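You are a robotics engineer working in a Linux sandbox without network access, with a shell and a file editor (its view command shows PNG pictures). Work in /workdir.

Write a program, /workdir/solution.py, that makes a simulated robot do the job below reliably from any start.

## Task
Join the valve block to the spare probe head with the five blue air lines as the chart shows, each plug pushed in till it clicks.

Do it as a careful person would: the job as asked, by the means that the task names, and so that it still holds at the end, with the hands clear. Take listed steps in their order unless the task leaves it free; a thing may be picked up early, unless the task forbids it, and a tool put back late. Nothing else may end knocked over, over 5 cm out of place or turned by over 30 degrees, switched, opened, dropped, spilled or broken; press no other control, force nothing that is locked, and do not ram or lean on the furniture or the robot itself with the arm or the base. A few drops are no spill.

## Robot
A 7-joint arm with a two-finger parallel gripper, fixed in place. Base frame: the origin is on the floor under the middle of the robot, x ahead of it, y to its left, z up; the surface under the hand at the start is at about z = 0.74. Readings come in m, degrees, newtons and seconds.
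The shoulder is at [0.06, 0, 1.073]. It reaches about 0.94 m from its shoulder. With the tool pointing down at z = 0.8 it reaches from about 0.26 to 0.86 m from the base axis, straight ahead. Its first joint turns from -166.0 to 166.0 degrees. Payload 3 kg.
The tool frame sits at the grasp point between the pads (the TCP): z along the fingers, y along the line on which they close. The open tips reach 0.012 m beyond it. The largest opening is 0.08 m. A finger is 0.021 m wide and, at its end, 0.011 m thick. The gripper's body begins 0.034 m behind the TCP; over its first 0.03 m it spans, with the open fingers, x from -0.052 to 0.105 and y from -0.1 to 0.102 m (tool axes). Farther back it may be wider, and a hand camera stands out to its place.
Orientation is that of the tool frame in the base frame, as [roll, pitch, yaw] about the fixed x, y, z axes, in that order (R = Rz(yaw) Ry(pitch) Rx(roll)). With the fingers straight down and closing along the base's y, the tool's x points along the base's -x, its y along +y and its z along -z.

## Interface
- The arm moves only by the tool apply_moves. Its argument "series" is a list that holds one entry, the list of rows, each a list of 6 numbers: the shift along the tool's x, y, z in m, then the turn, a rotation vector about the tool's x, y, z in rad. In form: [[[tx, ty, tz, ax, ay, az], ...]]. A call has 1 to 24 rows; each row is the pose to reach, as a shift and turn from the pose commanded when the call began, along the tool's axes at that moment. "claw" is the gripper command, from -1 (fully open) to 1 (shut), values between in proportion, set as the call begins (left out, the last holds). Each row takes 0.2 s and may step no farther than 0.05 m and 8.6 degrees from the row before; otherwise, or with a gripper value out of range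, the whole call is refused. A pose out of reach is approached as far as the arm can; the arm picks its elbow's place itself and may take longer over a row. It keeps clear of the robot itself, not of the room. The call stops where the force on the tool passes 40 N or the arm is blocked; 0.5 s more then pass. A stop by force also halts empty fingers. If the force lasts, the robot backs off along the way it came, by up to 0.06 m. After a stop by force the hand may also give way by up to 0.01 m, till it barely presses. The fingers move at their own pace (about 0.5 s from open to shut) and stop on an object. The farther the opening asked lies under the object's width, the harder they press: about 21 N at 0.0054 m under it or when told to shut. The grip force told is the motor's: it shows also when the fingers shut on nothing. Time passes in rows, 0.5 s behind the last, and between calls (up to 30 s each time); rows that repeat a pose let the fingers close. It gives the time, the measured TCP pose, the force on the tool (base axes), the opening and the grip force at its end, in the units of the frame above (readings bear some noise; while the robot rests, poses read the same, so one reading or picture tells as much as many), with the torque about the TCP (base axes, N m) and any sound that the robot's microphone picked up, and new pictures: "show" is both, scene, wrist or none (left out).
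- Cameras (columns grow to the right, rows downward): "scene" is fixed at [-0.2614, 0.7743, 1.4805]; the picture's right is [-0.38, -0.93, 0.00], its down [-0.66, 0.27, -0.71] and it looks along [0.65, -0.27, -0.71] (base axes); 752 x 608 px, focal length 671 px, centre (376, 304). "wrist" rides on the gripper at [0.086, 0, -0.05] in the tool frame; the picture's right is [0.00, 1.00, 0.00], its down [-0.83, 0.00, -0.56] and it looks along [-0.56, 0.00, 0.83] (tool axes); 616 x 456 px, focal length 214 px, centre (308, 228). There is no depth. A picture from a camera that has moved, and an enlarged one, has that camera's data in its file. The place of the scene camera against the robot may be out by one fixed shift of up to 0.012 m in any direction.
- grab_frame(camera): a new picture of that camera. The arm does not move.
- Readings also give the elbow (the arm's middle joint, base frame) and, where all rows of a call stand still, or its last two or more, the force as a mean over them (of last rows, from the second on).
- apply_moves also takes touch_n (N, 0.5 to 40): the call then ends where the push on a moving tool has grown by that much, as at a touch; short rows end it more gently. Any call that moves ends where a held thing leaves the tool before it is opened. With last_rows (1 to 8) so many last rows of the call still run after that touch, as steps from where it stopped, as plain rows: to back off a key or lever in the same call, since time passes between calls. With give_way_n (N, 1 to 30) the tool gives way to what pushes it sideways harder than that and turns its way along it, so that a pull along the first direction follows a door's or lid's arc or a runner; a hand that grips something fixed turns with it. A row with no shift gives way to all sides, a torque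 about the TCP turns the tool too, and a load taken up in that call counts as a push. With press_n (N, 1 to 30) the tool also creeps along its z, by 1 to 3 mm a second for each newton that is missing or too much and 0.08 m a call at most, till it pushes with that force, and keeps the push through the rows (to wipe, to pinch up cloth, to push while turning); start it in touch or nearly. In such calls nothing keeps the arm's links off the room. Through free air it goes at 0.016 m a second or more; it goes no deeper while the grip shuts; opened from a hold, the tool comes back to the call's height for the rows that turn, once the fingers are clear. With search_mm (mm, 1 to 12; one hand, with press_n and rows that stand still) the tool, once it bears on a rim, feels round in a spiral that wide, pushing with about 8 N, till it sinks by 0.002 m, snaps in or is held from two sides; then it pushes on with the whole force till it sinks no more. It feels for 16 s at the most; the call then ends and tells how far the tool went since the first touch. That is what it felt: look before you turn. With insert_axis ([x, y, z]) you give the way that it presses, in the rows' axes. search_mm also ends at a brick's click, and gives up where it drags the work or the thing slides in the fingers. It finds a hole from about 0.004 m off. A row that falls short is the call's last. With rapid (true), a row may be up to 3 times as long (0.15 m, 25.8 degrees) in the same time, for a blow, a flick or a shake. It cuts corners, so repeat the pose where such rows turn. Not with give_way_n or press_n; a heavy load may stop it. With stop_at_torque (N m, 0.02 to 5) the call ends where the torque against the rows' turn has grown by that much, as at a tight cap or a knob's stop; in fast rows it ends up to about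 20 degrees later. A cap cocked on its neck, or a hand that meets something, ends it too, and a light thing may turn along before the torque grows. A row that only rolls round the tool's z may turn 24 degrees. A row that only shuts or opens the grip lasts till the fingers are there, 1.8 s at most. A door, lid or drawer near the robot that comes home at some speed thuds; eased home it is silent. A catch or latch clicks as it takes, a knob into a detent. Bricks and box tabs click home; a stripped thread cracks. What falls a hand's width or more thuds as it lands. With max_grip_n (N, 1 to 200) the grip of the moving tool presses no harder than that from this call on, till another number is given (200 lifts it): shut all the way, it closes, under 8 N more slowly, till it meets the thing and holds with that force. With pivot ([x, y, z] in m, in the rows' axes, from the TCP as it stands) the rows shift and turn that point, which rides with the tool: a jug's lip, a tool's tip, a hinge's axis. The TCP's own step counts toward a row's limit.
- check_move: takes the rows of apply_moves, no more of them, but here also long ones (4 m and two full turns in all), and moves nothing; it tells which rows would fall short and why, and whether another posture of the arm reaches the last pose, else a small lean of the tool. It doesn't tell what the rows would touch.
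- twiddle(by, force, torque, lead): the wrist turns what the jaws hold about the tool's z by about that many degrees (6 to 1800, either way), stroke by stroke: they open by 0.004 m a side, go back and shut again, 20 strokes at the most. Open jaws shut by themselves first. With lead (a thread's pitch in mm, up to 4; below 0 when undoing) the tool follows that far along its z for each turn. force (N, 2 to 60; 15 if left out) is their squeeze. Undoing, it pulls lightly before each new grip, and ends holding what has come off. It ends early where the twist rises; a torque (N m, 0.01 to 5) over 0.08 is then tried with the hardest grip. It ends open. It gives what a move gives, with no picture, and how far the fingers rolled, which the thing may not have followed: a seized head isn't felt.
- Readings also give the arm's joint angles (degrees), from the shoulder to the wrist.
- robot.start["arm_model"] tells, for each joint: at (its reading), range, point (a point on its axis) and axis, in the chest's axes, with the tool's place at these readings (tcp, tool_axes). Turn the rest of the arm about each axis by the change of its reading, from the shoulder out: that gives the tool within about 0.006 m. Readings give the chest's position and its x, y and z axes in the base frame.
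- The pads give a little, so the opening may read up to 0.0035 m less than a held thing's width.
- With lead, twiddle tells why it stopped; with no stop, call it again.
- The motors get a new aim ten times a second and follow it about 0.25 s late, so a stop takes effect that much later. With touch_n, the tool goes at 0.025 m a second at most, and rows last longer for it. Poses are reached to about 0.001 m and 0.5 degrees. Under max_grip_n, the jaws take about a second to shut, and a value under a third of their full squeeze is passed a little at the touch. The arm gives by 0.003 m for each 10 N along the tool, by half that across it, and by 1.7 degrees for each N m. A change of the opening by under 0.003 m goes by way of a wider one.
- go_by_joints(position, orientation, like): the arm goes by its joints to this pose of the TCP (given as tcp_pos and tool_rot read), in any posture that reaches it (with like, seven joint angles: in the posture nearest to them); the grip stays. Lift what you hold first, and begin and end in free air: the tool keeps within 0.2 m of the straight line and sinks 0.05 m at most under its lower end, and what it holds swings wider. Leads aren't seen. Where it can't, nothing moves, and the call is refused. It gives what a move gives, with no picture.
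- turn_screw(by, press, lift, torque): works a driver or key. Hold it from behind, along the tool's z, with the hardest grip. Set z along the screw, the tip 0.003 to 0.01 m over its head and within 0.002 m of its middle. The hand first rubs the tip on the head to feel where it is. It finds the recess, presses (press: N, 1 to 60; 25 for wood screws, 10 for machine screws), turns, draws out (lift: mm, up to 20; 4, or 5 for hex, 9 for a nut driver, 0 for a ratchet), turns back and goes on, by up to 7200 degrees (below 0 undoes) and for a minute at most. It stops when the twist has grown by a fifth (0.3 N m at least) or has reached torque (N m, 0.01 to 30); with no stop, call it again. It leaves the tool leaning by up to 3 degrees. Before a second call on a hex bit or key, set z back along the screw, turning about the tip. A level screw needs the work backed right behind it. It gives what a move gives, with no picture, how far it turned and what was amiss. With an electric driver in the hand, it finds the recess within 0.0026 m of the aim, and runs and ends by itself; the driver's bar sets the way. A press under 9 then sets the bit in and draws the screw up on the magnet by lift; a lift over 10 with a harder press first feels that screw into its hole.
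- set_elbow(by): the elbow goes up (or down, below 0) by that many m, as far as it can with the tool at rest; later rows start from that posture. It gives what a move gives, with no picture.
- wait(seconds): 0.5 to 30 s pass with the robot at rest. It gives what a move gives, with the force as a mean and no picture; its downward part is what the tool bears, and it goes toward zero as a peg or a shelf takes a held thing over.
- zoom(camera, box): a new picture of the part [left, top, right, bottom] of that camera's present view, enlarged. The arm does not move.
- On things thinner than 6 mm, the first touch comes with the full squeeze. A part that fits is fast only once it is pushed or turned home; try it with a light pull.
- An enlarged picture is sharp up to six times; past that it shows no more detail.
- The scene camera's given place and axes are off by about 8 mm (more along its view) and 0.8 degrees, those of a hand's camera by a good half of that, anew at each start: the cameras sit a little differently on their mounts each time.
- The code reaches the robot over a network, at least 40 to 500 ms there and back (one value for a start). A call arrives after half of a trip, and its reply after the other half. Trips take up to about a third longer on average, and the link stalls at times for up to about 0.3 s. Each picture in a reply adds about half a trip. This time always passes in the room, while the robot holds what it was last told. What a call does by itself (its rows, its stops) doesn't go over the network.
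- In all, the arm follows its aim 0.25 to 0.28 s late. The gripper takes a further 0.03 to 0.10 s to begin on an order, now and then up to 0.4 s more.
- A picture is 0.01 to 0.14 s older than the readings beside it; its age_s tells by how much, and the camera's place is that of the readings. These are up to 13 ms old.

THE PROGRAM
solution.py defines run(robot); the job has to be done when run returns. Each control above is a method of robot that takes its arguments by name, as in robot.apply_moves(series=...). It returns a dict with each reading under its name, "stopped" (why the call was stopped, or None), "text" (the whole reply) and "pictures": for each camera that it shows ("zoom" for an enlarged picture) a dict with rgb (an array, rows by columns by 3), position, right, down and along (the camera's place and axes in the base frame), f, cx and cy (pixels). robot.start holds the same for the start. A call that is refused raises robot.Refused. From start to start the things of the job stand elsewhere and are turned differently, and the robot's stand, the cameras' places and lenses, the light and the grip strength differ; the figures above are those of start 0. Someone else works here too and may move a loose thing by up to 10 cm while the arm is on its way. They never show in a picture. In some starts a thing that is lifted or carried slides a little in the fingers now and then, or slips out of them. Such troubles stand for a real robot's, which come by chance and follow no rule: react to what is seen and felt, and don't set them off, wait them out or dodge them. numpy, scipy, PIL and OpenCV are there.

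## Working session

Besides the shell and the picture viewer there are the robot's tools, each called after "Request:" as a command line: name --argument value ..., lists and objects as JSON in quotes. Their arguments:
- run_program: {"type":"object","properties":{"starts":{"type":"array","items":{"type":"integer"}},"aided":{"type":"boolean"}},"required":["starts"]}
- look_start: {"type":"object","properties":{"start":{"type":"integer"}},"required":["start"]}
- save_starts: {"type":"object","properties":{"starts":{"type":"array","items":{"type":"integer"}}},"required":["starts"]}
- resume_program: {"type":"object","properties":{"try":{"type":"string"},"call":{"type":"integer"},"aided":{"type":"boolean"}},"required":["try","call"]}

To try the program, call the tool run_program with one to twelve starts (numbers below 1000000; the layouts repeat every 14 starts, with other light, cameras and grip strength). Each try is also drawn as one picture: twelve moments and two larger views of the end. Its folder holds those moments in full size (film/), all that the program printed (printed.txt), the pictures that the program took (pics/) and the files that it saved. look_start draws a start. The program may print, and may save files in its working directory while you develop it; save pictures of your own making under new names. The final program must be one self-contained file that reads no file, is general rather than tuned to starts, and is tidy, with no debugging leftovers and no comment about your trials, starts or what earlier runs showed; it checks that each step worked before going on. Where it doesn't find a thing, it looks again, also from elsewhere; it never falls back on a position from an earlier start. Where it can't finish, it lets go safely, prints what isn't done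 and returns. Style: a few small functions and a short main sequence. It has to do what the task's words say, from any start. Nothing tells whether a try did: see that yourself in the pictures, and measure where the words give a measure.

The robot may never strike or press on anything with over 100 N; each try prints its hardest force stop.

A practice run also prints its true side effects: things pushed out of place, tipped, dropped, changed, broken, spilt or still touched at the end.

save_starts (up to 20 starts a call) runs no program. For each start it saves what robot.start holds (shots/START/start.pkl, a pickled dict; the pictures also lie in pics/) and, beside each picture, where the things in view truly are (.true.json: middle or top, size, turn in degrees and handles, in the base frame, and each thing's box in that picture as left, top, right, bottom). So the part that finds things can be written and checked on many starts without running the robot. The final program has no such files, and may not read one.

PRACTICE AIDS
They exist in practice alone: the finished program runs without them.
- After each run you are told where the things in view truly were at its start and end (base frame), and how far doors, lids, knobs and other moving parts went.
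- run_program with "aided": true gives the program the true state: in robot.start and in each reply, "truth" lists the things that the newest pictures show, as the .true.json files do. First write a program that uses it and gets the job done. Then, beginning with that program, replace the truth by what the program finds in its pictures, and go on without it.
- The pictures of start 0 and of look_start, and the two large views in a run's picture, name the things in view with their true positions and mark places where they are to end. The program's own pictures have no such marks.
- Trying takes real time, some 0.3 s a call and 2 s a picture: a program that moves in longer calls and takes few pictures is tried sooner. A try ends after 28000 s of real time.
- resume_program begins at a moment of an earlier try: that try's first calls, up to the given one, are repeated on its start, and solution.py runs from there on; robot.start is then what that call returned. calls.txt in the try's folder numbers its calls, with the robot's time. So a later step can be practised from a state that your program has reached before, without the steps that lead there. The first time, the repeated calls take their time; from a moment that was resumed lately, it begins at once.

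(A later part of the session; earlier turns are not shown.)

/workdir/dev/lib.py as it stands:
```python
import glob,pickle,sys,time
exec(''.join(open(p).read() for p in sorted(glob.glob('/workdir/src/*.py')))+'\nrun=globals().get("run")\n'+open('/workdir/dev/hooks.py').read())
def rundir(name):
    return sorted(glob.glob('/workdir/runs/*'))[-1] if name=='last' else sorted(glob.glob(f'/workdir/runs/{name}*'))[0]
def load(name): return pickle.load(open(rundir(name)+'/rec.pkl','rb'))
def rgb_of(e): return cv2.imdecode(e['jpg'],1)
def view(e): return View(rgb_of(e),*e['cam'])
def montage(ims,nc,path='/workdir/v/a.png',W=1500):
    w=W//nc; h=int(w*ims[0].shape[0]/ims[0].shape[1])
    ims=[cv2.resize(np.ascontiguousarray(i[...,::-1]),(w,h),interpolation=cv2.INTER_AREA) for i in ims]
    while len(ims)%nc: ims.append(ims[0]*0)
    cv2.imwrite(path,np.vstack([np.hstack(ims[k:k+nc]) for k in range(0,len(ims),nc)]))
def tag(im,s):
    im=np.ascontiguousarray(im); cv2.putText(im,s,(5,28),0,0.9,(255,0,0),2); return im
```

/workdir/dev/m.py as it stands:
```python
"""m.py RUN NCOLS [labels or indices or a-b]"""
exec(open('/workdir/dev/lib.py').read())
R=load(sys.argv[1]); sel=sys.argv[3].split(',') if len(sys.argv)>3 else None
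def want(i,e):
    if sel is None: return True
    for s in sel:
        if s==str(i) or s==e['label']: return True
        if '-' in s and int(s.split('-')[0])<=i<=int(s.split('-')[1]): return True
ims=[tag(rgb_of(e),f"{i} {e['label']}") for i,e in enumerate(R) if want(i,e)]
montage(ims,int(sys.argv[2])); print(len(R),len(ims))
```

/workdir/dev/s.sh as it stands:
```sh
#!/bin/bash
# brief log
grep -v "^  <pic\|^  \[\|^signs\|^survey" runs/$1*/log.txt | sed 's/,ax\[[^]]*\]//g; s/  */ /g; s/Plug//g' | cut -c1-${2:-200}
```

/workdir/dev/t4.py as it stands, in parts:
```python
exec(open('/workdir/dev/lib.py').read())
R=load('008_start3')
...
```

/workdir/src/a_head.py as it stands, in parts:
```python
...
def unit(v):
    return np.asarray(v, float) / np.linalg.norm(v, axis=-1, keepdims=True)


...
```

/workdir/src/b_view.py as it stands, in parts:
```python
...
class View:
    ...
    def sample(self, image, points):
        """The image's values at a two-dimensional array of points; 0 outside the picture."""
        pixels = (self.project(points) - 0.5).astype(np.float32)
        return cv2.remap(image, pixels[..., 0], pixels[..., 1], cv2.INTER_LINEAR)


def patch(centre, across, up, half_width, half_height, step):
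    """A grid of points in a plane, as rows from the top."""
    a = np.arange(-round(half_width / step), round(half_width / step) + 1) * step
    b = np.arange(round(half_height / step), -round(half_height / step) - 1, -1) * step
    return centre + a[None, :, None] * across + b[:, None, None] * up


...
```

Request:
run_program --starts '[1,2,3,4,5,7,11,12,13]'

```text
start 1: the program ran to its end; ended at 714 s after 425 calls; force stops 0; side effects: none; picture: runs/013_start1/film.png
truly, at the start (base frame, m): blue air line middle [0.052, 0.526, 0.743]; air line plug middle [-0.068, 0.644, 0.746], turned 133.0 degrees; air line plug middle [0.169, 0.404, 0.746], turned 127.0 degrees; blue air line middle [0.112, 0.51, 0.743]; air line plug middle [-0.005, 0.632, 0.746], turned 131.0 degrees; air line plug middle [0.225, 0.384, 0.746], turned 125.0 degrees; blue air line middle [0.135, 0.551, 0.743]; air line plug middle [0.014, 0.669, 0.746], turned 133.0 degrees; air line plug middle [0.252, 0.429, 0.746], turned 127.0 degrees; blue air line middle [0.126, 0.643, 0.743]; air line plug middle [0.031, 0.782, 0.746], turned 121.0 degrees; air line plug middle [0.215, 0.5, 0.746], turned 116.0 degrees; blue air line middle [0.2, 0.619, 0.743]; air line plug middle [0.079, 0.737, 0.746], turned 132.0 degrees; air line plug middle [0.316, 0.496, 0.746], turned 127.0 degrees; spring retainer middle [-0.109, 0.689, 0.757], turned -45.0 degrees
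truly, at the end (base frame, m): blue air line middle [0.335, 0.661, 0.875]; air line plug middle [0.263, 0.614, 0.785], turned 5.0 degrees; air line plug middle [0.387, 0.625, 0.862], turned -119.0 degrees; blue air line middle [0.334, 0.657, 0.864]; air line plug middle [0.296, 0.58, 0.786], turned -3.0 degrees; air line plug middle [0.296, 0.715, 0.862], turned -95.0 degrees; blue air line middle [0.241, 0.712, 0.869]; air line plug middle [0.205, 0.805, 0.862], turned 82.0 degrees; air line plug middle [0.229, 0.648, 0.786], turned -167.0 degrees; blue air line middle [0.197, 0.776, 0.888]; air line plug middle [0.25, 0.761, 0.862], turned 90.0 degrees; air line plug middle [0.16, 0.716, 0.787], turned -167.0 degrees; blue air line middle [0.266, 0.699, 0.898]; air line plug middle [0.341, 0.67, 0.863], turned 90.0 degrees; air line plug middle [0.195, 0.682, 0.785], turned -157.0 degrees; spring retainer middle [-0.109, 0.689, 0.757], turned -45.0 degrees
Filled: ABCDE12345
real time 1209

start 2: the program ran to its end; ended at 846 s after 550 calls; force stops 1, the hardest at 40 N; side effects: none; picture: runs/013_start2/film.png
truly, at the start (base frame, m): blue air line middle [0.003, 0.46, 0.743]; air line plug middle [-0.117, 0.579, 0.746], turned 132.0 degrees; air line plug middle [0.119, 0.338, 0.746], turned 127.0 degrees; blue air line middle [0.07, 0.468, 0.743]; air line plug middle [-0.042, 0.594, 0.746], turned 129.0 degrees; air line plug middle [0.177, 0.338, 0.746], turned 123.0 degrees; blue air line middle [0.043, 0.537, 0.743]; air line plug middle [-0.075, 0.658, 0.746], turned 132.0 degrees; air line plug middle [0.157, 0.413, 0.746], turned 126.0 degrees; blue air line middle [0.099, 0.558, 0.743]; air line plug middle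 [-0.028, 0.669, 0.746], turned 136.0 degrees; air line plug middle [0.222, 0.442, 0.746], turned 130.0 degrees; blue air line middle [0.196, 0.651, 0.743]; air line plug middle [0.061, 0.753, 0.746], turned 31.0 degrees; air line plug middle [0.327, 0.545, 0.747], turned -77.0 degrees; spring retainer middle [-0.144, 0.653, 0.757], turned -45.0 degrees
truly, at the end (base frame, m): blue air line middle [0.233, 0.667, 0.894]; air line plug middle [0.306, 0.634, 0.862], turned 87.0 degrees; air line plug middle [0.159, 0.647, 0.785], turned -164.0 degrees; blue air line middle [0.314, 0.611, 0.867]; air line plug middle [0.227, 0.579, 0.785], turned 18.0 degrees; air line plug middle [0.351, 0.589, 0.861], turned -90.0 degrees; blue air line middle [0.274, 0.648, 0.863]; air line plug middle [0.261, 0.545, 0.785], turned 32.0 degrees; air line plug middle [0.261, 0.68, 0.862], turned -97.0 degrees; blue air line middle [0.212, 0.683, 0.873]; air line plug middle [0.17, 0.77, 0.862], turned 89.0 degrees; air line plug middle [0.193, 0.613, 0.785], turned -167.0 degrees; blue air line middle [0.196, 0.651, 0.743]; air line plug middle [0.061, 0.753, 0.746], turned 31.0 degrees; air line plug middle [0.327, 0.545, 0.747], turned -77.0 degrees; spring retainer middle [-0.144, 0.653, 0.757], turned -45.0 degrees
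Line E-3: the fingers do not get down beside the plug.
Line E-3: the fingers do not get down beside the plug.
Line A-2: the fingers do not get down beside the plug.
Line A-2: the fingers do not get down beside the plug.
Line A-2: the fingers do not get down beside the plug.
Line A-2: the fingers do not get down beside the plug.
Line A-2: the fingers do not get down beside the plug.
Line A-2: the fingers do not get down beside the plug.
Line A-2: the fingers do not get down beside the plug.
Line A-2: the fingers do not get down beside the plug.
Line A-2: the fingers do not get down beside the plug.
Filled: BCDE1345
real time 1257

start 3: the program ran to its end; ended at 879 s after 537 calls; force stops 1, the hardest at 40 N; side effects: none; picture: runs/013_start3/film.png
truly, at the start (base frame, m): blue air line middle [0.356, 0.266, 0.743]; air line plug middle [0.353, 0.435, 0.746], turned 90.0 degrees; air line plug middle [0.356, 0.097, 0.746], turned 85.0 degrees; blue air line middle [0.319, 0.174, 0.743]; air line plug middle [0.319, 0.343, 0.746], turned 87.0 degrees; air line plug middle [0.313, 0.005, 0.746], turned 81.0 degrees; blue air line middle [0.448, 0.136, 0.762]; air line plug middle [0.574, 0.223, 0.753], turned 167.0 degrees; air line plug middle [0.369, -0.002, 0.746], turned 39.0 degrees; blue air line middle [0.418, 0.19, 0.743]; air line plug middle [0.411, 0.359, 0.746], turned 90.0 degrees; air line plug middle [0.42, 0.021, 0.746], turned 85.0 degrees; blue air line middle [0.44, 0.257, 0.743]; air line plug middle [0.432, 0.426, 0.746], turned 90.0 degrees; air line plug middle [0.443, 0.089, 0.746], turned 84.0 degrees; spring retainer middle [0.31, 0.464, 0.757], turned -90.0 degrees
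truly, at the end (base frame, m): blue air line middle [0.595, 0.136, 0.888]; air line plug middle [0.614, 0.069, 0.862], turned 69.0 degrees; air line plug middle [0.52, 0.148, 0.786], turned 151.0 degrees; blue air line middle [0.562, 0.254, 0.832]; air line plug middle [0.52, 0.197, 0.786], turned -26.0 degrees; air line plug middle [0.615, 0.324, 0.862], turned -104.0 degrees; blue air line middle [0.605, 0.158, 0.864]; air line plug middle [0.614, 0.197, 0.862], turned 18.0 degrees; air line plug middle [0.52, 0.101, 0.786], turned 176.0 degrees; blue air line middle [0.596, 0.208, 0.885]; air line plug middle [0.615, 0.132, 0.862], turned 41.0 degrees; air line plug middle [0.52, 0.245, 0.786], turned 149.0 degrees; blue air line middle [0.588, 0.307, 0.888]; air line plug middle [0.614, 0.261, 0.862], turned 43.0 degrees; air line plug middle [0.519, 0.293, 0.786], turned 142.0 degrees; spring retainer middle [0.31, 0.464, 0.757], turned -90.0 degrees
Line E-3: a move fell short (stopped in row 4: the arm was blocked (arm near the robot's body); the commanded pose is now the measured one).
Filled: ABCDE12345
real time 1481

start 4: the program ran to its end; ended at 950 s after 568 calls; force stops 2, the hardest at 40 N; side effects: none; picture: runs/013_start4/film.png
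truly, at the start (base frame, m): blue air line middle [0.153, 0.475, 0.743]; air line plug middle [0.032, 0.593, 0.746], turned 133.0 degrees; air line plug middle [0.27, 0.353, 0.746], turned 127.0 degrees; blue air line middle [0.207, 0.475, 0.743]; air line plug middle [0.081, 0.588, 0.746], turned 135.0 degrees; air line plug middle [0.328, 0.357, 0.746], turned 129.0 degrees; blue air line middle [0.22, 0.52, 0.743]; air line plug middle [0.097, 0.636, 0.746], turned 134.0 degrees; air line plug middle [0.339, 0.4, 0.746], turned 128.0 degrees; blue air line middle [0.271, 0.519, 0.743]; air line plug middle [0.148, 0.634, 0.746], turned 134.0 degrees; air line plug middle [0.39, 0.399, 0.746], turned 128.0 degrees; blue air line middle [0.228, 0.583, 0.743]; air line plug middle [0.096, 0.687, 0.746], turned 139.0 degrees; air line plug middle [0.357, 0.473, 0.746], turned 133.0 degrees; bearing shell middle [0.394, 0.257, 0.75], turned -45.0 degrees
truly, at the end (base frame, m): blue air line middle [0.43, 0.624, 0.884]; air line plug middle [0.369, 0.579, 0.785], turned 20.0 degrees; air line plug middle [0.493, 0.59, 0.862], turned -91.0 degrees; blue air line middle [0.348, 0.68, 0.865]; air line plug middle [0.311, 0.77, 0.861], turned 87.0 degrees; air line plug middle [0.335, 0.613, 0.786], turned -167.0 degrees; blue air line middle [0.433, 0.639, 0.861]; air line plug middle [0.402, 0.68, 0.862], turned 86.0 degrees; air line plug middle [0.403, 0.545, 0.785], turned -143.0 degrees; blue air line middle [0.304, 0.741, 0.888]; air line plug middle [0.356, 0.725, 0.862], turned 92.0 degrees; air line plug middle [0.267, 0.681, 0.786], turned -167.0 degrees; blue air line middle [0.377, 0.677, 0.885]; air line plug middle [0.301, 0.647, 0.786], turned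 11.0 degrees; air line plug middle [0.446, 0.635, 0.863], turned -88.0 degrees; spring retainer middle [-0.003, 0.653, 0.757], turned -45.0 degrees
Filled: ABCDE12345
real time 1575

start 5: the program crashed; ended at 26 s after 23 calls; force stops 0; side effects: none; picture: runs/013_start5/film.png
truly, at the start (base frame, m): blue air line middle [0.066, 0.501, 0.743]; air line plug middle [-0.037, 0.633, 0.746], turned 132.0 degrees; air line plug middle [0.156, 0.361, 0.746], turned 124.0 degrees; blue air line middle [0.133, 0.407, 0.744]; air line plug middle [0.024, 0.535, 0.747], turned -12.0 degrees; air line plug middle [0.242, 0.279, 0.746], turned 88.0 degrees; blue air line middle [0.132, 0.48, 0.743]; air line plug middle [0.01, 0.598, 0.746], turned 133.0 degrees; air line plug middle [0.249, 0.359, 0.746], turned 123.0 degrees; blue air line middle [0.192, 0.467, 0.743]; air line plug middle [0.069, 0.583, 0.746], turned 134.0 degrees; air line plug middle [0.31, 0.347, 0.746], turned 128.0 degrees; blue air line middle [0.248, 0.521, 0.743]; air line plug middle [0.116, 0.627, 0.746], turned 143.0 degrees; air line plug middle [0.38, 0.415, 0.746], turned 143.0 degrees; spring retainer middle [-0.109, 0.618, 0.757], turned -45.0 degrees
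truly, at the end (base frame, m): blue air line middle [0.066, 0.501, 0.743]; air line plug middle [-0.037, 0.633, 0.746], turned 132.0 degrees; air line plug middle [0.156, 0.361, 0.746], turned 124.0 degrees; blue air line middle [0.133, 0.407, 0.744]; air line plug middle [0.024, 0.535, 0.747], turned -12.0 degrees; air line plug middle [0.242, 0.279, 0.746], turned 88.0 degrees; blue air line middle [0.132, 0.48, 0.743]; air line plug middle [0.01, 0.598, 0.746], turned 133.0 degrees; air line plug middle [0.249, 0.359, 0.746], turned 123.0 degrees; blue air line middle [0.192, 0.467, 0.743]; air line plug middle [0.069, 0.583, 0.746], turned 134.0 degrees; air line plug middle [0.31, 0.347, 0.746], turned 128.0 degrees; blue air line middle [0.248, 0.521, 0.743]; air line plug middle [0.116, 0.627, 0.746], turned 143.0 degrees; air line plug middle [0.38, 0.415, 0.746], turned 143.0 degrees; air line chart middle [0.403, 0.767, 0.953], turned -44.0 degrees
Looking again: five yellow tiles are not in view.
Looking again: five yellow tiles are not in view.
Looking again: five yellow tiles are not in view.
real time 48
Traceback (most recent call last):
  File "solution.py", line 1016, in run
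    try: _run(robot)
         ~~~~^^^^^^^
  File "solution.py", line 972, in run
    chart = read_chart(arm)
  File "solution.py", line 670, in read_chart
    return first_that_works(from_there, [(0, 58, 0.32), (-20, 64, 0.30), (20, 52, 0.30), (0, 68, 0.38)])
  File "solution.py", line 631, in first_that_works
    return step(*variants[-1])
  File "solution.py", line 666, in from_there
    return 5 + match_digits(*map(digits, views, planes))
               ~~~~~~~~~~~~^^^^^^^^^^^^^^^^^^^^^^^^^^^^^
  File "solution.py", line 248, in digits
    raise Setback("five yellow tiles are not in view")
<run_path>.Setback: five yellow tiles are not in view

start 7: the program ran to its end; ended at 864 s after 665 calls; force stops 0; side effects: al line3 a on the floor; al line3 b on the floor; picture: runs/013_start7/film.png
truly, at the start (base frame, m): blue air line middle [0.136, 0.428, 0.743]; air line plug middle [0.016, 0.548, 0.746], turned 132.0 degrees; air line plug middle [0.251, 0.305, 0.746], turned 127.0 degrees; blue air line middle [0.228, 0.423, 0.744]; air line plug middle [0.105, 0.536, 0.746], turned 3.0 degrees; air line plug middle [0.358, 0.315, 0.746], turned 103.0 degrees; blue air line middle [0.159, 0.498, 0.744]; air line plug middle [0.029, 0.605, 0.746], turned 122.0 degrees; air line plug middle [0.291, 0.4, 0.747], turned -24.0 degrees; blue air line middle [0.241, 0.499, 0.743]; air line plug middle [0.12, 0.617, 0.746], turned 132.0 degrees; air line plug middle [0.357, 0.377, 0.746], turned 127.0 degrees; blue air line middle [0.244, 0.559, 0.743]; air line plug middle [0.131, 0.684, 0.746], turned 129.0 degrees; air line plug middle [0.353, 0.43, 0.746], turned 123.0 degrees; spring retainer middle [-0.038, 0.618, 0.757], turned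 -45.0 degrees
truly, at the end (base frame, m): blue air line middle [0.387, 0.589, 0.886]; air line plug middle [0.457, 0.554, 0.861], turned 87.0 degrees; air line plug middle [0.334, 0.544, 0.786], turned 161.0 degrees; blue air line middle [0.406, 0.573, 0.861]; air line plug middle [0.366, 0.645, 0.862], turned 91.0 degrees; air line plug middle [0.367, 0.51, 0.785], turned -159.0 degrees; blue air line middle [-0.138, 0.371, 0.005]; air line plug middle [0.003, 0.399, 0.007], turned -116.0 degrees; blue air line middle [0.324, 0.655, 0.872]; air line plug middle [0.276, 0.735, 0.862], turned 90.0 degrees; air line plug middle [0.299, 0.577, 0.786], turned -167.0 degrees; blue air line middle [0.339, 0.629, 0.896]; air line plug middle [0.412, 0.599, 0.861], turned 89.0 degrees; air line plug middle [0.265, 0.611, 0.785], turned -174.0 degrees; spring retainer middle [-0.038, 0.618, 0.757], turned -45.0 degrees; air line chart middle [0.481, 0.756, 0.953], turned -47.0 degrees
Line D-5: no place for the far end is in reach.
Line D-5: no place for the far end is in reach.
Line A-2: no plug lies where it can be taken.
Line A-2: no plug lies where it can be taken.
Line A-2: no plug lies where it can be taken.
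Line A-2: no plug lies where it can be taken.
Line A-2: no plug lies where it can be taken.
Line A-2: no plug lies where it can be taken.
Line A-2: no plug lies where it can be taken.
Line A-2: no plug lies where it can be taken.
Line A-2: no plug lies where it can be taken.
Filled: BCDE1345
real time 1685

start 11: the program ran to its end; ended at 443 s after 234 calls; force stops 0; side effects: none; picture: runs/013_start11/film.png
truly, at the start (base frame, m): blue air line middle [0.113, 0.498, 0.743]; air line plug middle [-0.012, 0.611, 0.746], turned 135.0 degrees; air line plug middle [0.234, 0.381, 0.746], turned 129.0 degrees; blue air line middle [0.151, 0.591, 0.743]; air line plug middle [0.065, 0.737, 0.747], turned 123.0 degrees; air line plug middle [0.232, 0.443, 0.747], turned 120.0 degrees; blue air line middle [0.238, 0.711, 0.81]; air line plug middle [0.349, 0.81, 0.831], turned 127.0 degrees; air line plug middle [0.178, 0.575, 0.749], turned -17.0 degrees; blue air line middle [0.177, 0.578, 0.744]; air line plug middle [0.036, 0.67, 0.746], turned 15.0 degrees; air line plug middle [0.312, 0.479, 0.746], turned 92.0 degrees; blue air line middle [0.26, 0.595, 0.743]; air line plug middle [0.143, 0.716, 0.746], turned 131.0 degrees; air line plug middle [0.373, 0.469, 0.746], turned 125.0 degrees; rod cap middle [0.411, 0.331, 0.754], turned -45.0 degrees
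truly, at the end (base frame, m): blue air line middle [0.113, 0.498, 0.743]; air line plug middle [-0.012, 0.611, 0.746], turned 137.0 degrees; air line plug middle [0.234, 0.381, 0.746], turned 131.0 degrees; blue air line middle [0.151, 0.591, 0.743]; air line plug middle [0.066, 0.737, 0.747], turned 121.0 degrees; air line plug middle [0.231, 0.443, 0.746], turned 117.0 degrees; blue air line middle [0.223, 0.672, 0.763]; air line plug middle [0.267, 0.823, 0.753], turned -4.0 degrees; air line plug middle [0.114, 0.555, 0.747], turned 135.0 degrees; blue air line middle [0.176, 0.576, 0.744]; air line plug middle [0.036, 0.67, 0.746], turned 103.0 degrees; air line plug middle [0.314, 0.478, 0.746], turned 151.0 degrees; blue air line middle [0.26, 0.595, 0.743]; air line plug middle [0.143, 0.716, 0.746], turned 132.0 degrees; air line plug middle [0.373, 0.469, 0.746], turned 127.0 degrees; spring retainer middle [-0.038, 0.689, 0.757], turned -45.0 degrees
Line E-3: a move fell short (out of reach).
Line E-3: a move fell short (out of reach).
Line E-3: a move fell short (out of reach).
Filled: 
real time 702

start 12: the program ran to its end; ended at 917 s after 493 calls; force stops 0; side effects: none; picture: runs/013_start12/film.png
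truly, at the start (base frame, m): blue air line middle [0.198, 0.378, 0.743]; air line plug middle [0.076, 0.494, 0.746], turned 139.0 degrees; air line plug middle [0.313, 0.254, 0.746], turned 134.0 degrees; blue air line middle [0.146, 0.457, 0.743]; air line plug middle [0.009, 0.553, 0.746], turned 131.0 degrees; air line plug middle [0.273, 0.347, 0.746], turned 129.0 degrees; blue air line middle [0.172, 0.574, 0.744]; air line plug middle [0.093, 0.722, 0.746], turned 107.0 degrees; air line plug middle [0.245, 0.424, 0.746], turned 153.0 degrees; blue air line middle [0.254, 0.432, 0.744]; air line plug middle [0.15, 0.562, 0.747], turned -42.0 degrees; air line plug middle [0.334, 0.284, 0.746], turned 105.0 degrees; blue air line middle [0.187, 0.551, 0.743]; air line plug middle [0.04, 0.634, 0.746], turned 146.0 degrees; air line plug middle [0.333, 0.467, 0.746], turned 134.0 degrees; rod cap middle [0.411, 0.261, 0.754], turned -45.0 degrees
truly, at the end (base frame, m): blue air line middle [0.327, 0.669, 0.866]; air line plug middle [0.299, 0.577, 0.785], turned 5.0 degrees; air line plug middle [0.277, 0.736, 0.862], turned -85.0 degrees; blue air line middle [0.418, 0.531, 0.842]; air line plug middle [0.457, 0.554, 0.862], turned 55.0 degrees; air line plug middle [0.333, 0.543, 0.786], turned -140.0 degrees; blue air line middle [0.346, 0.645, 0.875]; air line plug middle [0.412, 0.599, 0.862], turned 88.0 degrees; air line plug middle [0.265, 0.611, 0.786], turned -159.0 degrees; blue air line middle [0.393, 0.56, 0.856]; air line plug middle [0.367, 0.645, 0.861], turned 58.0 degrees; air line plug middle [0.367, 0.51, 0.786], turned -143.0 degrees; blue air line middle [0.31, 0.673, 0.871]; air line plug middle [0.231, 0.645, 0.787], turned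 6.0 degrees; air line plug middle [0.321, 0.689, 0.862], turned -87.0 degrees; spring retainer middle [-0.038, 0.618, 0.757], turned -45.0 degrees
Line E-3: the plug is unclear from close by.
Filled: ABCDE12345
real time 1444

start 13: the program ran to its end; ended at 1040 s after 546 calls; force stops 0; side effects: none; picture: runs/013_start13/film.png
truly, at the start (base frame, m): blue air line middle [0.017, 0.456, 0.743]; air line plug middle [-0.101, 0.576, 0.746], turned 138.0 degrees; air line plug middle [0.131, 0.331, 0.746], turned 129.0 degrees; blue air line middle [0.049, 0.5, 0.743]; air line plug middle [-0.079, 0.611, 0.746], turned 136.0 degrees; air line plug middle [0.172, 0.384, 0.746], turned 130.0 degrees; blue air line middle [0.02, 0.586, 0.743]; air line plug middle [-0.1, 0.705, 0.746], turned 132.0 degrees; air line plug middle [0.136, 0.463, 0.746], turned 127.0 degrees; blue air line middle [0.15, 0.555, 0.743]; air line plug middle [0.021, 0.662, 0.746], turned 127.0 degrees; air line plug middle [0.275, 0.442, 0.746], turned 114.0 degrees; blue air line middle [0.036, 0.599, 0.746]; air line plug middle [0.007, 0.746, 0.746], turned 134.0 degrees; air line plug middle [-0.041, 0.464, 0.746], turned -135.0 degrees; air line chart middle [0.34, 0.829, 0.953], turned -45.0 degrees
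truly, at the end (base frame, m): blue air line middle [0.218, 0.68, 0.864]; air line plug middle [0.27, 0.67, 0.862], turned 80.0 degrees; air line plug middle [0.123, 0.682, 0.786], turned -155.0 degrees; blue air line middle [0.258, 0.657, 0.884]; air line plug middle [0.315, 0.624, 0.862], turned 88.0 degrees; air line plug middle [0.191, 0.614, 0.786], turned -163.0 degrees; blue air line middle [0.257, 0.674, 0.866]; air line plug middle [0.226, 0.716, 0.862], turned 123.0 degrees; air line plug middle [0.225, 0.58, 0.786], turned -151.0 degrees; blue air line middle [0.169, 0.713, 0.863]; air line plug middle [0.135, 0.805, 0.863], turned 85.0 degrees; air line plug middle [0.158, 0.648, 0.786], turned -138.0 degrees; blue air line middle [0.131, 0.777, 0.886]; air line plug middle [0.18, 0.761, 0.861], turned 86.0 degrees; air line plug middle [0.089, 0.716, 0.786], turned -168.0 degrees; spring retainer middle [-0.18, 0.689, 0.757], turned -45.0 degrees
Filled: ABCDE12345
real time 1664
```

```bash
cd /workdir && cat > /tmp/t7.py <<'E'
exec(open('/workdir/dev/lib.py').read())
R=load('013_start5')
planes = (patch(np.array([0.03, 0.23, 0.197]), X, unit([0, 0.63, 1]), 0.22, 0.06, 0.001),
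              patch(np.array([0.0, 0.08, 0.098]), X, Z, 0.16, 0.018, 0.0005))
ims=[]
for k in (5,6):
    v=view(R[k]); p=planes[k-5]
    a=v.sample(v.rgb,p); t=v.sample(v.tint,p); print(np.percentile(t,[1,5,20,50,90]))
    ims.append(np.vstack([cv2.resize(a,(750,200)),cv2.resize(np.dstack([(t<-0.28)*255]*3).astype(np.uint8),(750,200))]))
ims+=[cv2.resize(rgb_of(R[k]),(750,400)) for k in (5,6)]
montage(ims,2,W=1200)
E
python /tmp/t7.py; for s in 2 3 4; do grep -B3 -A1 "passed its limit" runs/013_start$s/log.txt | cut -c1-240; echo; done
```

```text
[-0.02847074 -0.02248969  0.          0.          0.        ]
[-0.23706284 -0.2296465   0.00311509  0.02011523  0.19959982]
  [504 pick_up] [  85.4 -206.2   33.4] [10  0  0] miss 1.0 0.2 F [0.4 0.6 0.2] gap 21.9 q [100, 19, -12, 152, 23, 10, -78] el 1.35
  [505 creep] [  86.2 -206.    28.5] [10  0  0] miss 1.1 0.2 F [-0.2 -0.1  0.3] gap 21.9 q [99, 20, -11, 151, 23, 9, -79] el 1.34
  [509 pick_up] [  86.3 -205.    11.9] [10  0  0] miss 0.9 0.2 F [-0.6 -0.1  2. ] gap 21.9 q [96, 24, -8, 150, 25, 7, -80] el 1.33
  [510 pick_up] [  86.6 -206.2   12.7] [10  0  0] miss 1.9 0.2 F [ 0.9 -1.1  7.1] gap 20.4 q [96, 23, -8, 150, 25, 7, -80] el 1.33 stopped in row 1: the force on the tool passed its limit at 40 N (the readings are from after the stop)
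  [511 take] [  86.  -205.7   41.5] [10  0  0] miss 1.4 0.0 F [-0.1 -0.   0.6] gap 20.4 q [101, 18, -13, 152, 20, 11, -77] el 1.35

  [736 pick_up] [111.3 -79.1  35.2] [-20 -20   0] miss 1.8 0.4 F [-1.1 -1.1  0. ] gap 21.9 q [137, -28, -129, 158, 35, -6, -102] el 1.32
  [738 creep] [112.  -75.9  31.9] [-20 -20   0] miss 0.7 0.3 F [-0.1 -0.   0. ] gap 21.9 q [138, -29, -130, 157, 35, -6, -102] el 1.32
  [741 pick_up] [112.8 -76.7  15.3] [-20 -20   0] miss 1.7 0.3 F [-0.3  0.3 -1. ] gap 21.9 q [140, -33, -133, 156, 34, -9, -103] el 1.31 stopped in row 14: touch
  [742 pick_up] [112.9 -76.8  15.4] [-20 -20   0] miss 0.2 0.0 F [ 0.2 -0.9  2.2] gap 13.9 q [140, -33, -133, 156, 34, -9, -103] el 1.31 stopped in row 2: the force on the tool passed its limit at 40 N (the readings are from after the stop)
  [744 take] [113.2 -77.5  45.3] [-20 -20   0] miss 0.8 0.1 F [-0.4  1.1 -1.1] gap 13.8 q [136, -26, -127, 158, 35, -4, -101] el 1.34

  [247 pick_up] [ 157.4 -182.3   34. ] [4 0 0] miss 1.6 0.1 F [-0.5  0.2 -0.4] gap 22.9 q [60, 22, -4, 144, 6, 14, -88] el 1.33
  [248 creep] [ 159.1 -182.1   28.8] [4 0 0] miss 1.0 0.1 F [ 0.2 -0.1 -0.4] gap 22.9 q [60, 23, -4, 144, 6, 13, -88] el 1.33
  [252 pick_up] [ 160.1 -180.9   11.8] [4 0 0] miss 1.9 0.0 F [ 0.7 -0.1  1.5] gap 22.4 q [59, 26, -3, 143, 6, 11, -89] el 1.32
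  [253 pick_up] [ 160.1 -181.    11.8] [4 0 0] miss 1.6 0.0 F [ 0.9 -2.5  8.3] gap 12.2 q [59, 26, -3, 143, 6, 11, -89] el 1.32 stopped in row 1: the force on the tool passed its limit at 40 N (the readings are from after the stop)
  [254 take] [ 159.7 -180.9   41.4] [4 0 0] miss 0.6 0.1 F [-0.3  0.   0.9] gap 12.3 q [59, 21, -3, 145, 5, 15, -88] el 1.34
--
  [586 pick_up] [ 183.7 -112.7   32.8] [0 0 0] miss 1.6 0.2 F [-0.2  0.8  0.2] gap 22.1 q [70, 30, -16, 131, 23, 21, -100] el 1.31
  [587 creep] [ 182.1 -111.6   29.7] [0 0 0] miss 1.1 0.2 F [-0.3 -0.1 -0.2] gap 22.1 q [70, 30, -16, 131, 23, 21, -100] el 1.31
  [591 pick_up] [ 182.6 -111.4   12.1] [0 0 0] miss 1.7 0.2 F [-0.1 -1.  -0.9] gap 22.1 q [68, 33, -14, 130, 24, 19, -101] el 1.29
  [592 pick_up] [ 182.6 -111.6   12. ] [0 0 0] miss 1.5 0.2 F [ 0.7 -1.1  2.3] gap 13.7 q [68, 33, -14, 130, 24, 19, -101] el 1.29 stopped in row 2: the force on the tool passed its limit at 40 N (the readings are from after the stop)
  [593 take] [ 181.7 -111.5   40.6] [0 0 0] miss 1.7 0.1 F [-0.9 -0.1 -0.6] gap 13.7 q [70, 28, -16, 131, 21, 22, -99] el 1.31
```

View /workdir/v/a.png

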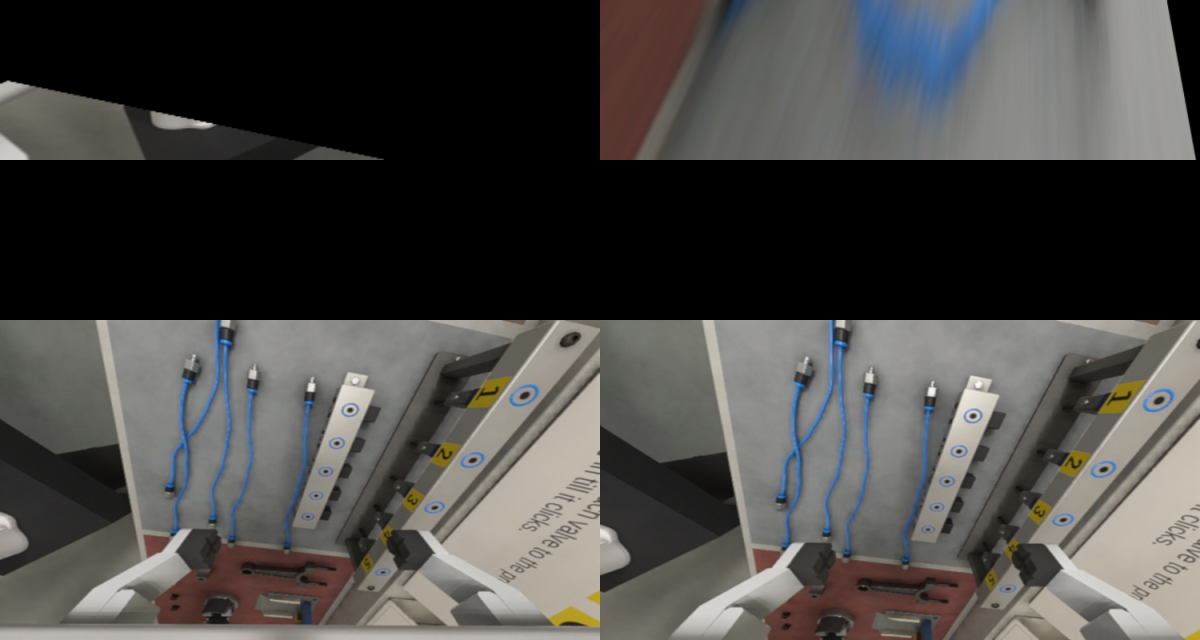

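```bash
cd /workdir && cut -c1-330 runs/013_start5/log.txt | grep -v "<pic" | head -14
```

```text
  [1 rise] [-245.2  490.  1039. ] [180   0   0] miss 1.0 0.0 F [0.  0.6 0.6] gap 80.1 q [48, 43, 88, 112, -45, 73, -208] el 1.3
  [4 from_near] [-219.7 -301.6  288.2] [-126    1    0] miss 375.5 36.2 F [0.2 0.1 0.4] gap 80.1 q [46, 98, 115, 115, -86, 115, -209] el 1.06 out of reach, approached as far as the arm can: row 3 (row 3: joint 2, 7 at its end (1 is at the shoulder); short by 0.033 m and 3.0 degrees)
  [6 from_near] [221.2 328.5 288.1] [54  1  0] miss 381.6 171.2 F [ 0.1  0.  -0.5] gap 80.1 q [46, 98, 115, 115, -86, 115, -209] el 1.06 out of reach, approached as far as the arm can: row 1 (row 1: joint 2, 7 at its end (1 is at the shoulder); short by 0.018 m and 8.0 degrees)
  [8 from_near] [220.  329.3 288.4] [54  1  0] miss 371.8 174.7 F [0.1 0.3 0.2] gap 80.1 q [46, 98, 115, 116, -86, 115, -208] el 1.06 out of reach, approached as far as the arm can: row 1 (row 1: joint 2, 7 at its end (1 is at the shoulder); short by 0.015 m and 8.0 degrees)
  [12 from_near] [ 14.5  34.9 209.9] [-45   9   0] miss 3.4 0.2 F [-0.6 -0.   0. ] gap 80.1 q [0, 79, 94, 120, -84, 80, -150] el 1.14
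  [15 from_near] [ 11.7  37.3 209.6] [12 10  0] miss 7.8 131.9 F [-0.1 -0.4 -0.3] gap 80.1 q [3, 98, 102, 116, -87, 96, -209] el 1.05 out of reach, approached as far as the arm can: row 8 (row 8: joint 2, 7 at its end (1 is at the shoulder); short by 0.001 m and 6.0 degrees)
calibrate 20 0.38 [ -2.1   0.2   1.8  -5.8   0.7   4.5   3.4   6.5  -0.5 -63.3   0.    0.   -0.5   0. ]
  [18 from_there] [  9.3  32.2 210.3] [12 10  0] miss 76.0 172.4 F [ 0.4  0.4 -1.1] gap 80.1 q [3, 98, 102, 116, -87, 96, -208] el 1.05 out of reach, approached as far as the arm can: row 1 (row 1: joint 2, 7 at its end (1 is at the shoulder); short by 0.004 m and 8.0 degrees)
  [20 from_there] [  9.2  32.2 210.3] [13 10  0] miss 67.8 176.3 F [ 0.1  1.3 -0.3] gap 80.1 q [3, 98, 102, 116, -87, 96, -209] el 1.05 out of reach, approached as far as the arm can: row 1 (row 1: joint 2, 7 at its end (1 is at the shoulder); short by 0.003 m and 8.0 degrees)
  [22 from_there] [  9.8  33.1 211.1] [13 10  0] miss 75.0 169.8 F [ 0.1 -0.6  0.5] gap 80.1 q [3, 99, 103, 116, -88, 97, -209] el 1.05 out of reach, approached as far as the arm can: row 1 (row 1: joint 2, 7 at its end (1 is at the shoulder); short by 0.003 m and 8.0 degrees)
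  [24 from_there] [  9.8  33.9 211.2] [13 10  0] miss 114.8 172.8 F [ 0.2 -0.5  0.1] gap 80.1 q [3, 99, 103, 116, -88, 97, -209] el 1.05 out of reach, approached as far as the arm can: row 1 (row 1: joint 2, 7 at its end (1 is at the shoulder); short by 0.005 m and 8.0 degrees)
```

```bash
cd /workdir && python - <<'E'
import pickle,numpy as np
for s in range(20):
    d=pickle.load(open(f'shots/{s}/start.pkl','rb')); print(s,np.round(d['tcp_pos'],2),np.round(d['tool_rot']),np.round(d['joint angles']).astype(int))
E
for s in 1 3 4 7 12 13 ; do grep "raise_elbow" runs/013_start$s/log.txt | grep -o "q \[[^]]*\] el [0-9.]*" | sed -n '1p;4p;7p;10p' | tr '\n' ' '; echo; done; grep -B4 -A3 "SETBACK" runs/013_start3/log.txt | cut -c1-260
```

```text
0 [0.37 0.36 1.11] [-180.    0.  180.] [ 47 -15   2 129   0  65  49]
1 [-0.    0.46  1.07] [-180.    0.  180.] [ 50 -20  45 133  15  62  86]
2 [-0.1   0.48  1.09] [ 180.    0. -180.] [ 60 -13  45 125  10  64 100]
3 [0.32 0.36 1.09] [-180.    0.  180.] [ 71 -19 -16 135  -6  64  59]
4 [0.2  0.36 1.11] [ 180.    0. -180.] [ 68 -31   1 143   0  68  69]
5 [-0.25  0.49  1.03] [ 180.    0. -180.] [  49   42   87  113  -45   71 -208]
6 [-0.11  0.47  1.11] [-180.    0.  180.] [ 65 -13  42 123   9  67 103]
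7 [0.07 0.55 1.1 ] [ 180.    0. -180.] [ 84  -2   5 116   0  66  89]
8 [0.48 0.29 1.04] [-180.    0. -180.] [ 35  -4   0 129   0  55  35]
9 [-0.17  0.46  1.07] [-180.    0.  180.] [118  -6  -1 126   0  60 117]
10 [0.42 0.25 1.11] [-180.    0. -180.] [ 35 -20   1 135   0  66  35]
11 [0.26 0.45 1.05] [-180.    0.  180.] [ 66  -8   0 131   0  57  66]
12 [0.46 0.22 1.07] [-180.    0.  180.] [ 18 -16  11 136   4  60  27]
13 [0.09 0.55 1.09] [-180.    0. -180.] [ 84   0   2 115   0  65  86]
14 [0.38 0.3  1.11] [-180.    0.  180.] [ 42 -21   0 134   0  66  42]
15 [0.19 0.46 1.11] [ 180.    0. -180.] [ 74 -14   0 128   0  66  74]
16 [-0.13  0.47  1.08] [180.   0. 180.] [ 82  -8  29 126   5  61 109]
17 [0.2  0.39 1.09] [-180.    0. -180.] [ 70 -24   0 140   0  64  70]
18 [-0.12  0.46  1.04] [-180.    0.  180.] [ 74 -10  37 132   7  56 107]
19 [0.14 0.38 1.11] [180.   0. 180.] [ 77 -30   1 143   1  67  78]
q [53, 28, 28, 99, -4, 70, 36] el 1.32 q [90, 26, -16, 98, 16, 71, 22] el 1.32 q [92, 27, -18, 98, 17, 71, 22] el 1.32 q [82, 26, -6, 99, 12, 70, 26] el 1.32 
q [79, -2, -55, 137, 6, 59, 21] el 1.39 q [47, -1, -22, 136, 7, 60, 20] el 1.39 q [38, -4, -19, 140, 4, 60, 16] el 1.39 q [123, 6, -99, 136, 14, 61, 15] el 1.39 
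q [69, 26, -3, 98, 8, 71, 18] el 1.32 q [75, 26, -10, 99, 10, 71, 16] el 1.32 q [76, 26, -12, 98, 11, 72, 15] el 1.32 q [74, 26, -9, 98, 10, 72, 16] el 1.32 
q [73, 18, -5, 110, 8, 67, 19] el 1.35 q [74, 16, -11, 114, 9, 67, 14] el 1.36 q [94, 24, -24, 104, 17, 70, 17] el 1.33 q [-73, -24, 137, 109, 23, 70, 8] el 1.34 
q [43, 20, 28, 110, -3, 67, 27] el 1.34 q [68, 15, -5, 114, 7, 66, 15] el 1.36 q [84, 19, -17, 110, 12, 68, 16] el 1.35 q [89, 20, -22, 110, 14, 68, 15] el 1.35 
q [79, 23, 4, 103, 9, 67, 34] el 1.33 q [94, 24, -12, 102, 16, 68, 29] el 1.33 q [103, 25, -23, 102, 20, 69, 26] el 1.33 q [96, 24, -14, 102, 17, 68, 29] el 1.33 
  [252 close_look] [  92.4 -159.   194. ] [90  0  0] miss 3.1 0.2 F [ 0.4 -0.6 -0.6] gap 22.4 q [66, -41, -55, 166, -45, 50, -129] el 1.34
  [254 close_look] [  91.4 -155.3  121.2] [90  0  0] miss 1.1 0.2 F [ 0.2 -0.3 -1.1] gap 22.4 q [76, -22, -70, 167, -46, 29, -129] el 1.38
  <pic 42 close_look>
  [256 close_look] [ 156.9 -159.2   72.6] [90 -1  0] miss 11.0 0.6 F [-0.1  0.2  0.5] gap 22.4 q [98, -5, -100, 171, -27, 10, -154] el 1.39 stopped in row 4: the arm was blocked (arm near the robot's body)
SETBACK a move fell short (stopped in row 4: the arm was blocked (arm near the robot's body); the commanded pose is now the measured one)
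  <pic 43 scene>
  [258 let_go] [ 156.6 -159.1   72.5] [90 -1  0] miss 0.3 0.1 F [ 0.1 -0.  -0. ] gap 22.4 q [98, -5, -100, 171, -27, 10, -154] el 1.39
  [260 rise] [ 156.5 -158.9  199.6] [90 -1  0] miss 0.6 0.1 F [-0.5  0.2  0.1] gap 22.4 q [49, -43, -50, 168, -41, 51, -143] el 1.34
```

```bash
cd /workdir && dev/s.sh 013_start7 150 | grep -v "^close\|^trial" | head -48; python dev/m.py 013_start7 3 scene
```

```text
calibrate 40 0.59 [ -1.7 -1.4 3. 6. -1. -0.5 0.4 0.5 -0.1 854.2 0.4 0.6 -0.1 889.7]
digits [2 4 1 5 3] [0.95 0.99 0.97 0.97 0.98] [0.77 0.58 0.68 0.67 0.73]
choose ([ 217. -145. 6.3],az0,s0.99) direct 10.5818
lay ([ 115.4 -185. 6.3],az-117,s1.00) 0.0126
held (along 1.9 up -10.1 y 0.0 pitch -0.4 s 1.00) slide 1.0653 0.39586353 seen (along 1.8 up -12.2 y 0.5 pitch 2.2 s 0.86)
push 0.4 0.2 -10.5 9.0 True
choose ([ 113. -194. 6.3],az-120,s0.98) direct 6.7035
held (along 2.5 up -10.1 y 0.0 pitch 0.4 s 1.00) slide 1.162 0.16802424 seen (along 2.6 up -11.6 y 0.3 pitch 3.5 s 0.63)
push 0.3 -0.3 -9.6 9.1 True
choose ([ 56. -156. 6.3],az70,s0.67) direct 11.3901
SETBACK no place for the far end is in reach
put ([ 141.3 -204.5 6.3],az16,s1.00)
choose ([ 30. -242. 6.3],az70,s0.91) direct 11.4164
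SETBACK no place for the far end is in reach
choose ([ 150. -237. 6.3],az-10,s0.99) [ 0.1643 -0.2395 0.0156 170. 30. 0. ] 8.5909
put ([-156.6 -163.2 6.3],az160,s1.00)
choose ([-155. -152. 6.3],az-150,s0.61) direct 11.5683
lay ([ 41.5 -185.9 6.3],az-125,s1.00) 0.018
held (along 0.8 up -9.8 y 0.0 pitch 0.1 s 1.00) slide 0.8507 0.4603178 seen (along 2.5 up -6.5 y -0.1 pitch 13.6 s 0.74)
push 0.1 -0.5 -0.3 12.9 False
push 0.0 0.3 -0.3 11.0 False
push -0.5 0.7 -0.6 11.2 False
push 0.4 -0.7 -0.5 10.3 False
push -0.6 0.3 -8.9 13.1 True
choose ([ 56. -162. 6.3],az-120,s0.97) direct 7.7611
held (along 1.5 up -10.7 y 0.0 pitch -0.0 s 1.00) slide 1.6259 0.18004297 seen (along 2.7 up -11.0 y 0.6 pitch 5.4 s 0.53)
push 0.5 -0.6 -10.1 9.3 True
choose ([ 174. -100. 6.3],az0,s0.99) [ 0.1843 -0.1 0.0149 180. -20. 0. ] 8.609
put ([ 188. -157.1 6.3],az-20,s1.00)
choose ([ 189. -157. 6.3],az-20,s0.99) direct 9.3643
lay ([ -6.3 -179.9 6.3],az-125,s1.00) 0.018
held (along 1.3 up -10.6 y -0.0 pitch 0.0 s 1.00) slide 0.8111 0.45250925 seen (along 1.3 up -12.3 y 0.2 pitch 2.1 s 0.80)
push 0.9 -0.2 -9.6 9.1 True
choose ([ 0. -183. 6.3],az-130,s0.90) direct 8.5
held (along 1.1 up -10.5 y -0.0 pitch 0.0 s 1.00) slide 1.6423 0.11249942 seen (along 2.5 up -10.0 y 0.4 pitch 0.4 s 0.64)
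push -0.5 -0.1 -9.0 8.9 True
choose ([133. -67. 6.3],az-10,s0.98) [ 0.1473 -0.0695 0.0156 170. 30. 0. ] 8.6851
put ([ 123.5 -158.6 6.3],az-36,s1.00)
choose ([ 123. -160. 6.3],az-40,s0.95) direct 10.5287
lay ([ -54.3 -179.9 6.3],az-125,s1.00) 0.018
held (along 1.3 up -11.2 y 0.0 pitch -0.0 s 1.00) slide 1.2608 0.4282577 seen (along 2.1 up -12.3 y 0.4 pitch 4.7 s 0.78)
push -0.2 0.0 -10.3 10.6 True
choose ([ -56. -189. 6.3],az-130,s0.80) direct 8.5
held (along 1.6 up -11.1 y -0.0 pitch 0.4 s 1.00) slide 1.904 0.116606094 seen (along 2.9 up -9.4 y 1.0 pitch -3.3 s 0.63)
push -0.7 0.3 -10.3 9.8 True
SETBACK no plug lies where it can be taken
SETBACK no plug lies where it can be taken
SETBACK no plug lies where it can be taken
142 11
```

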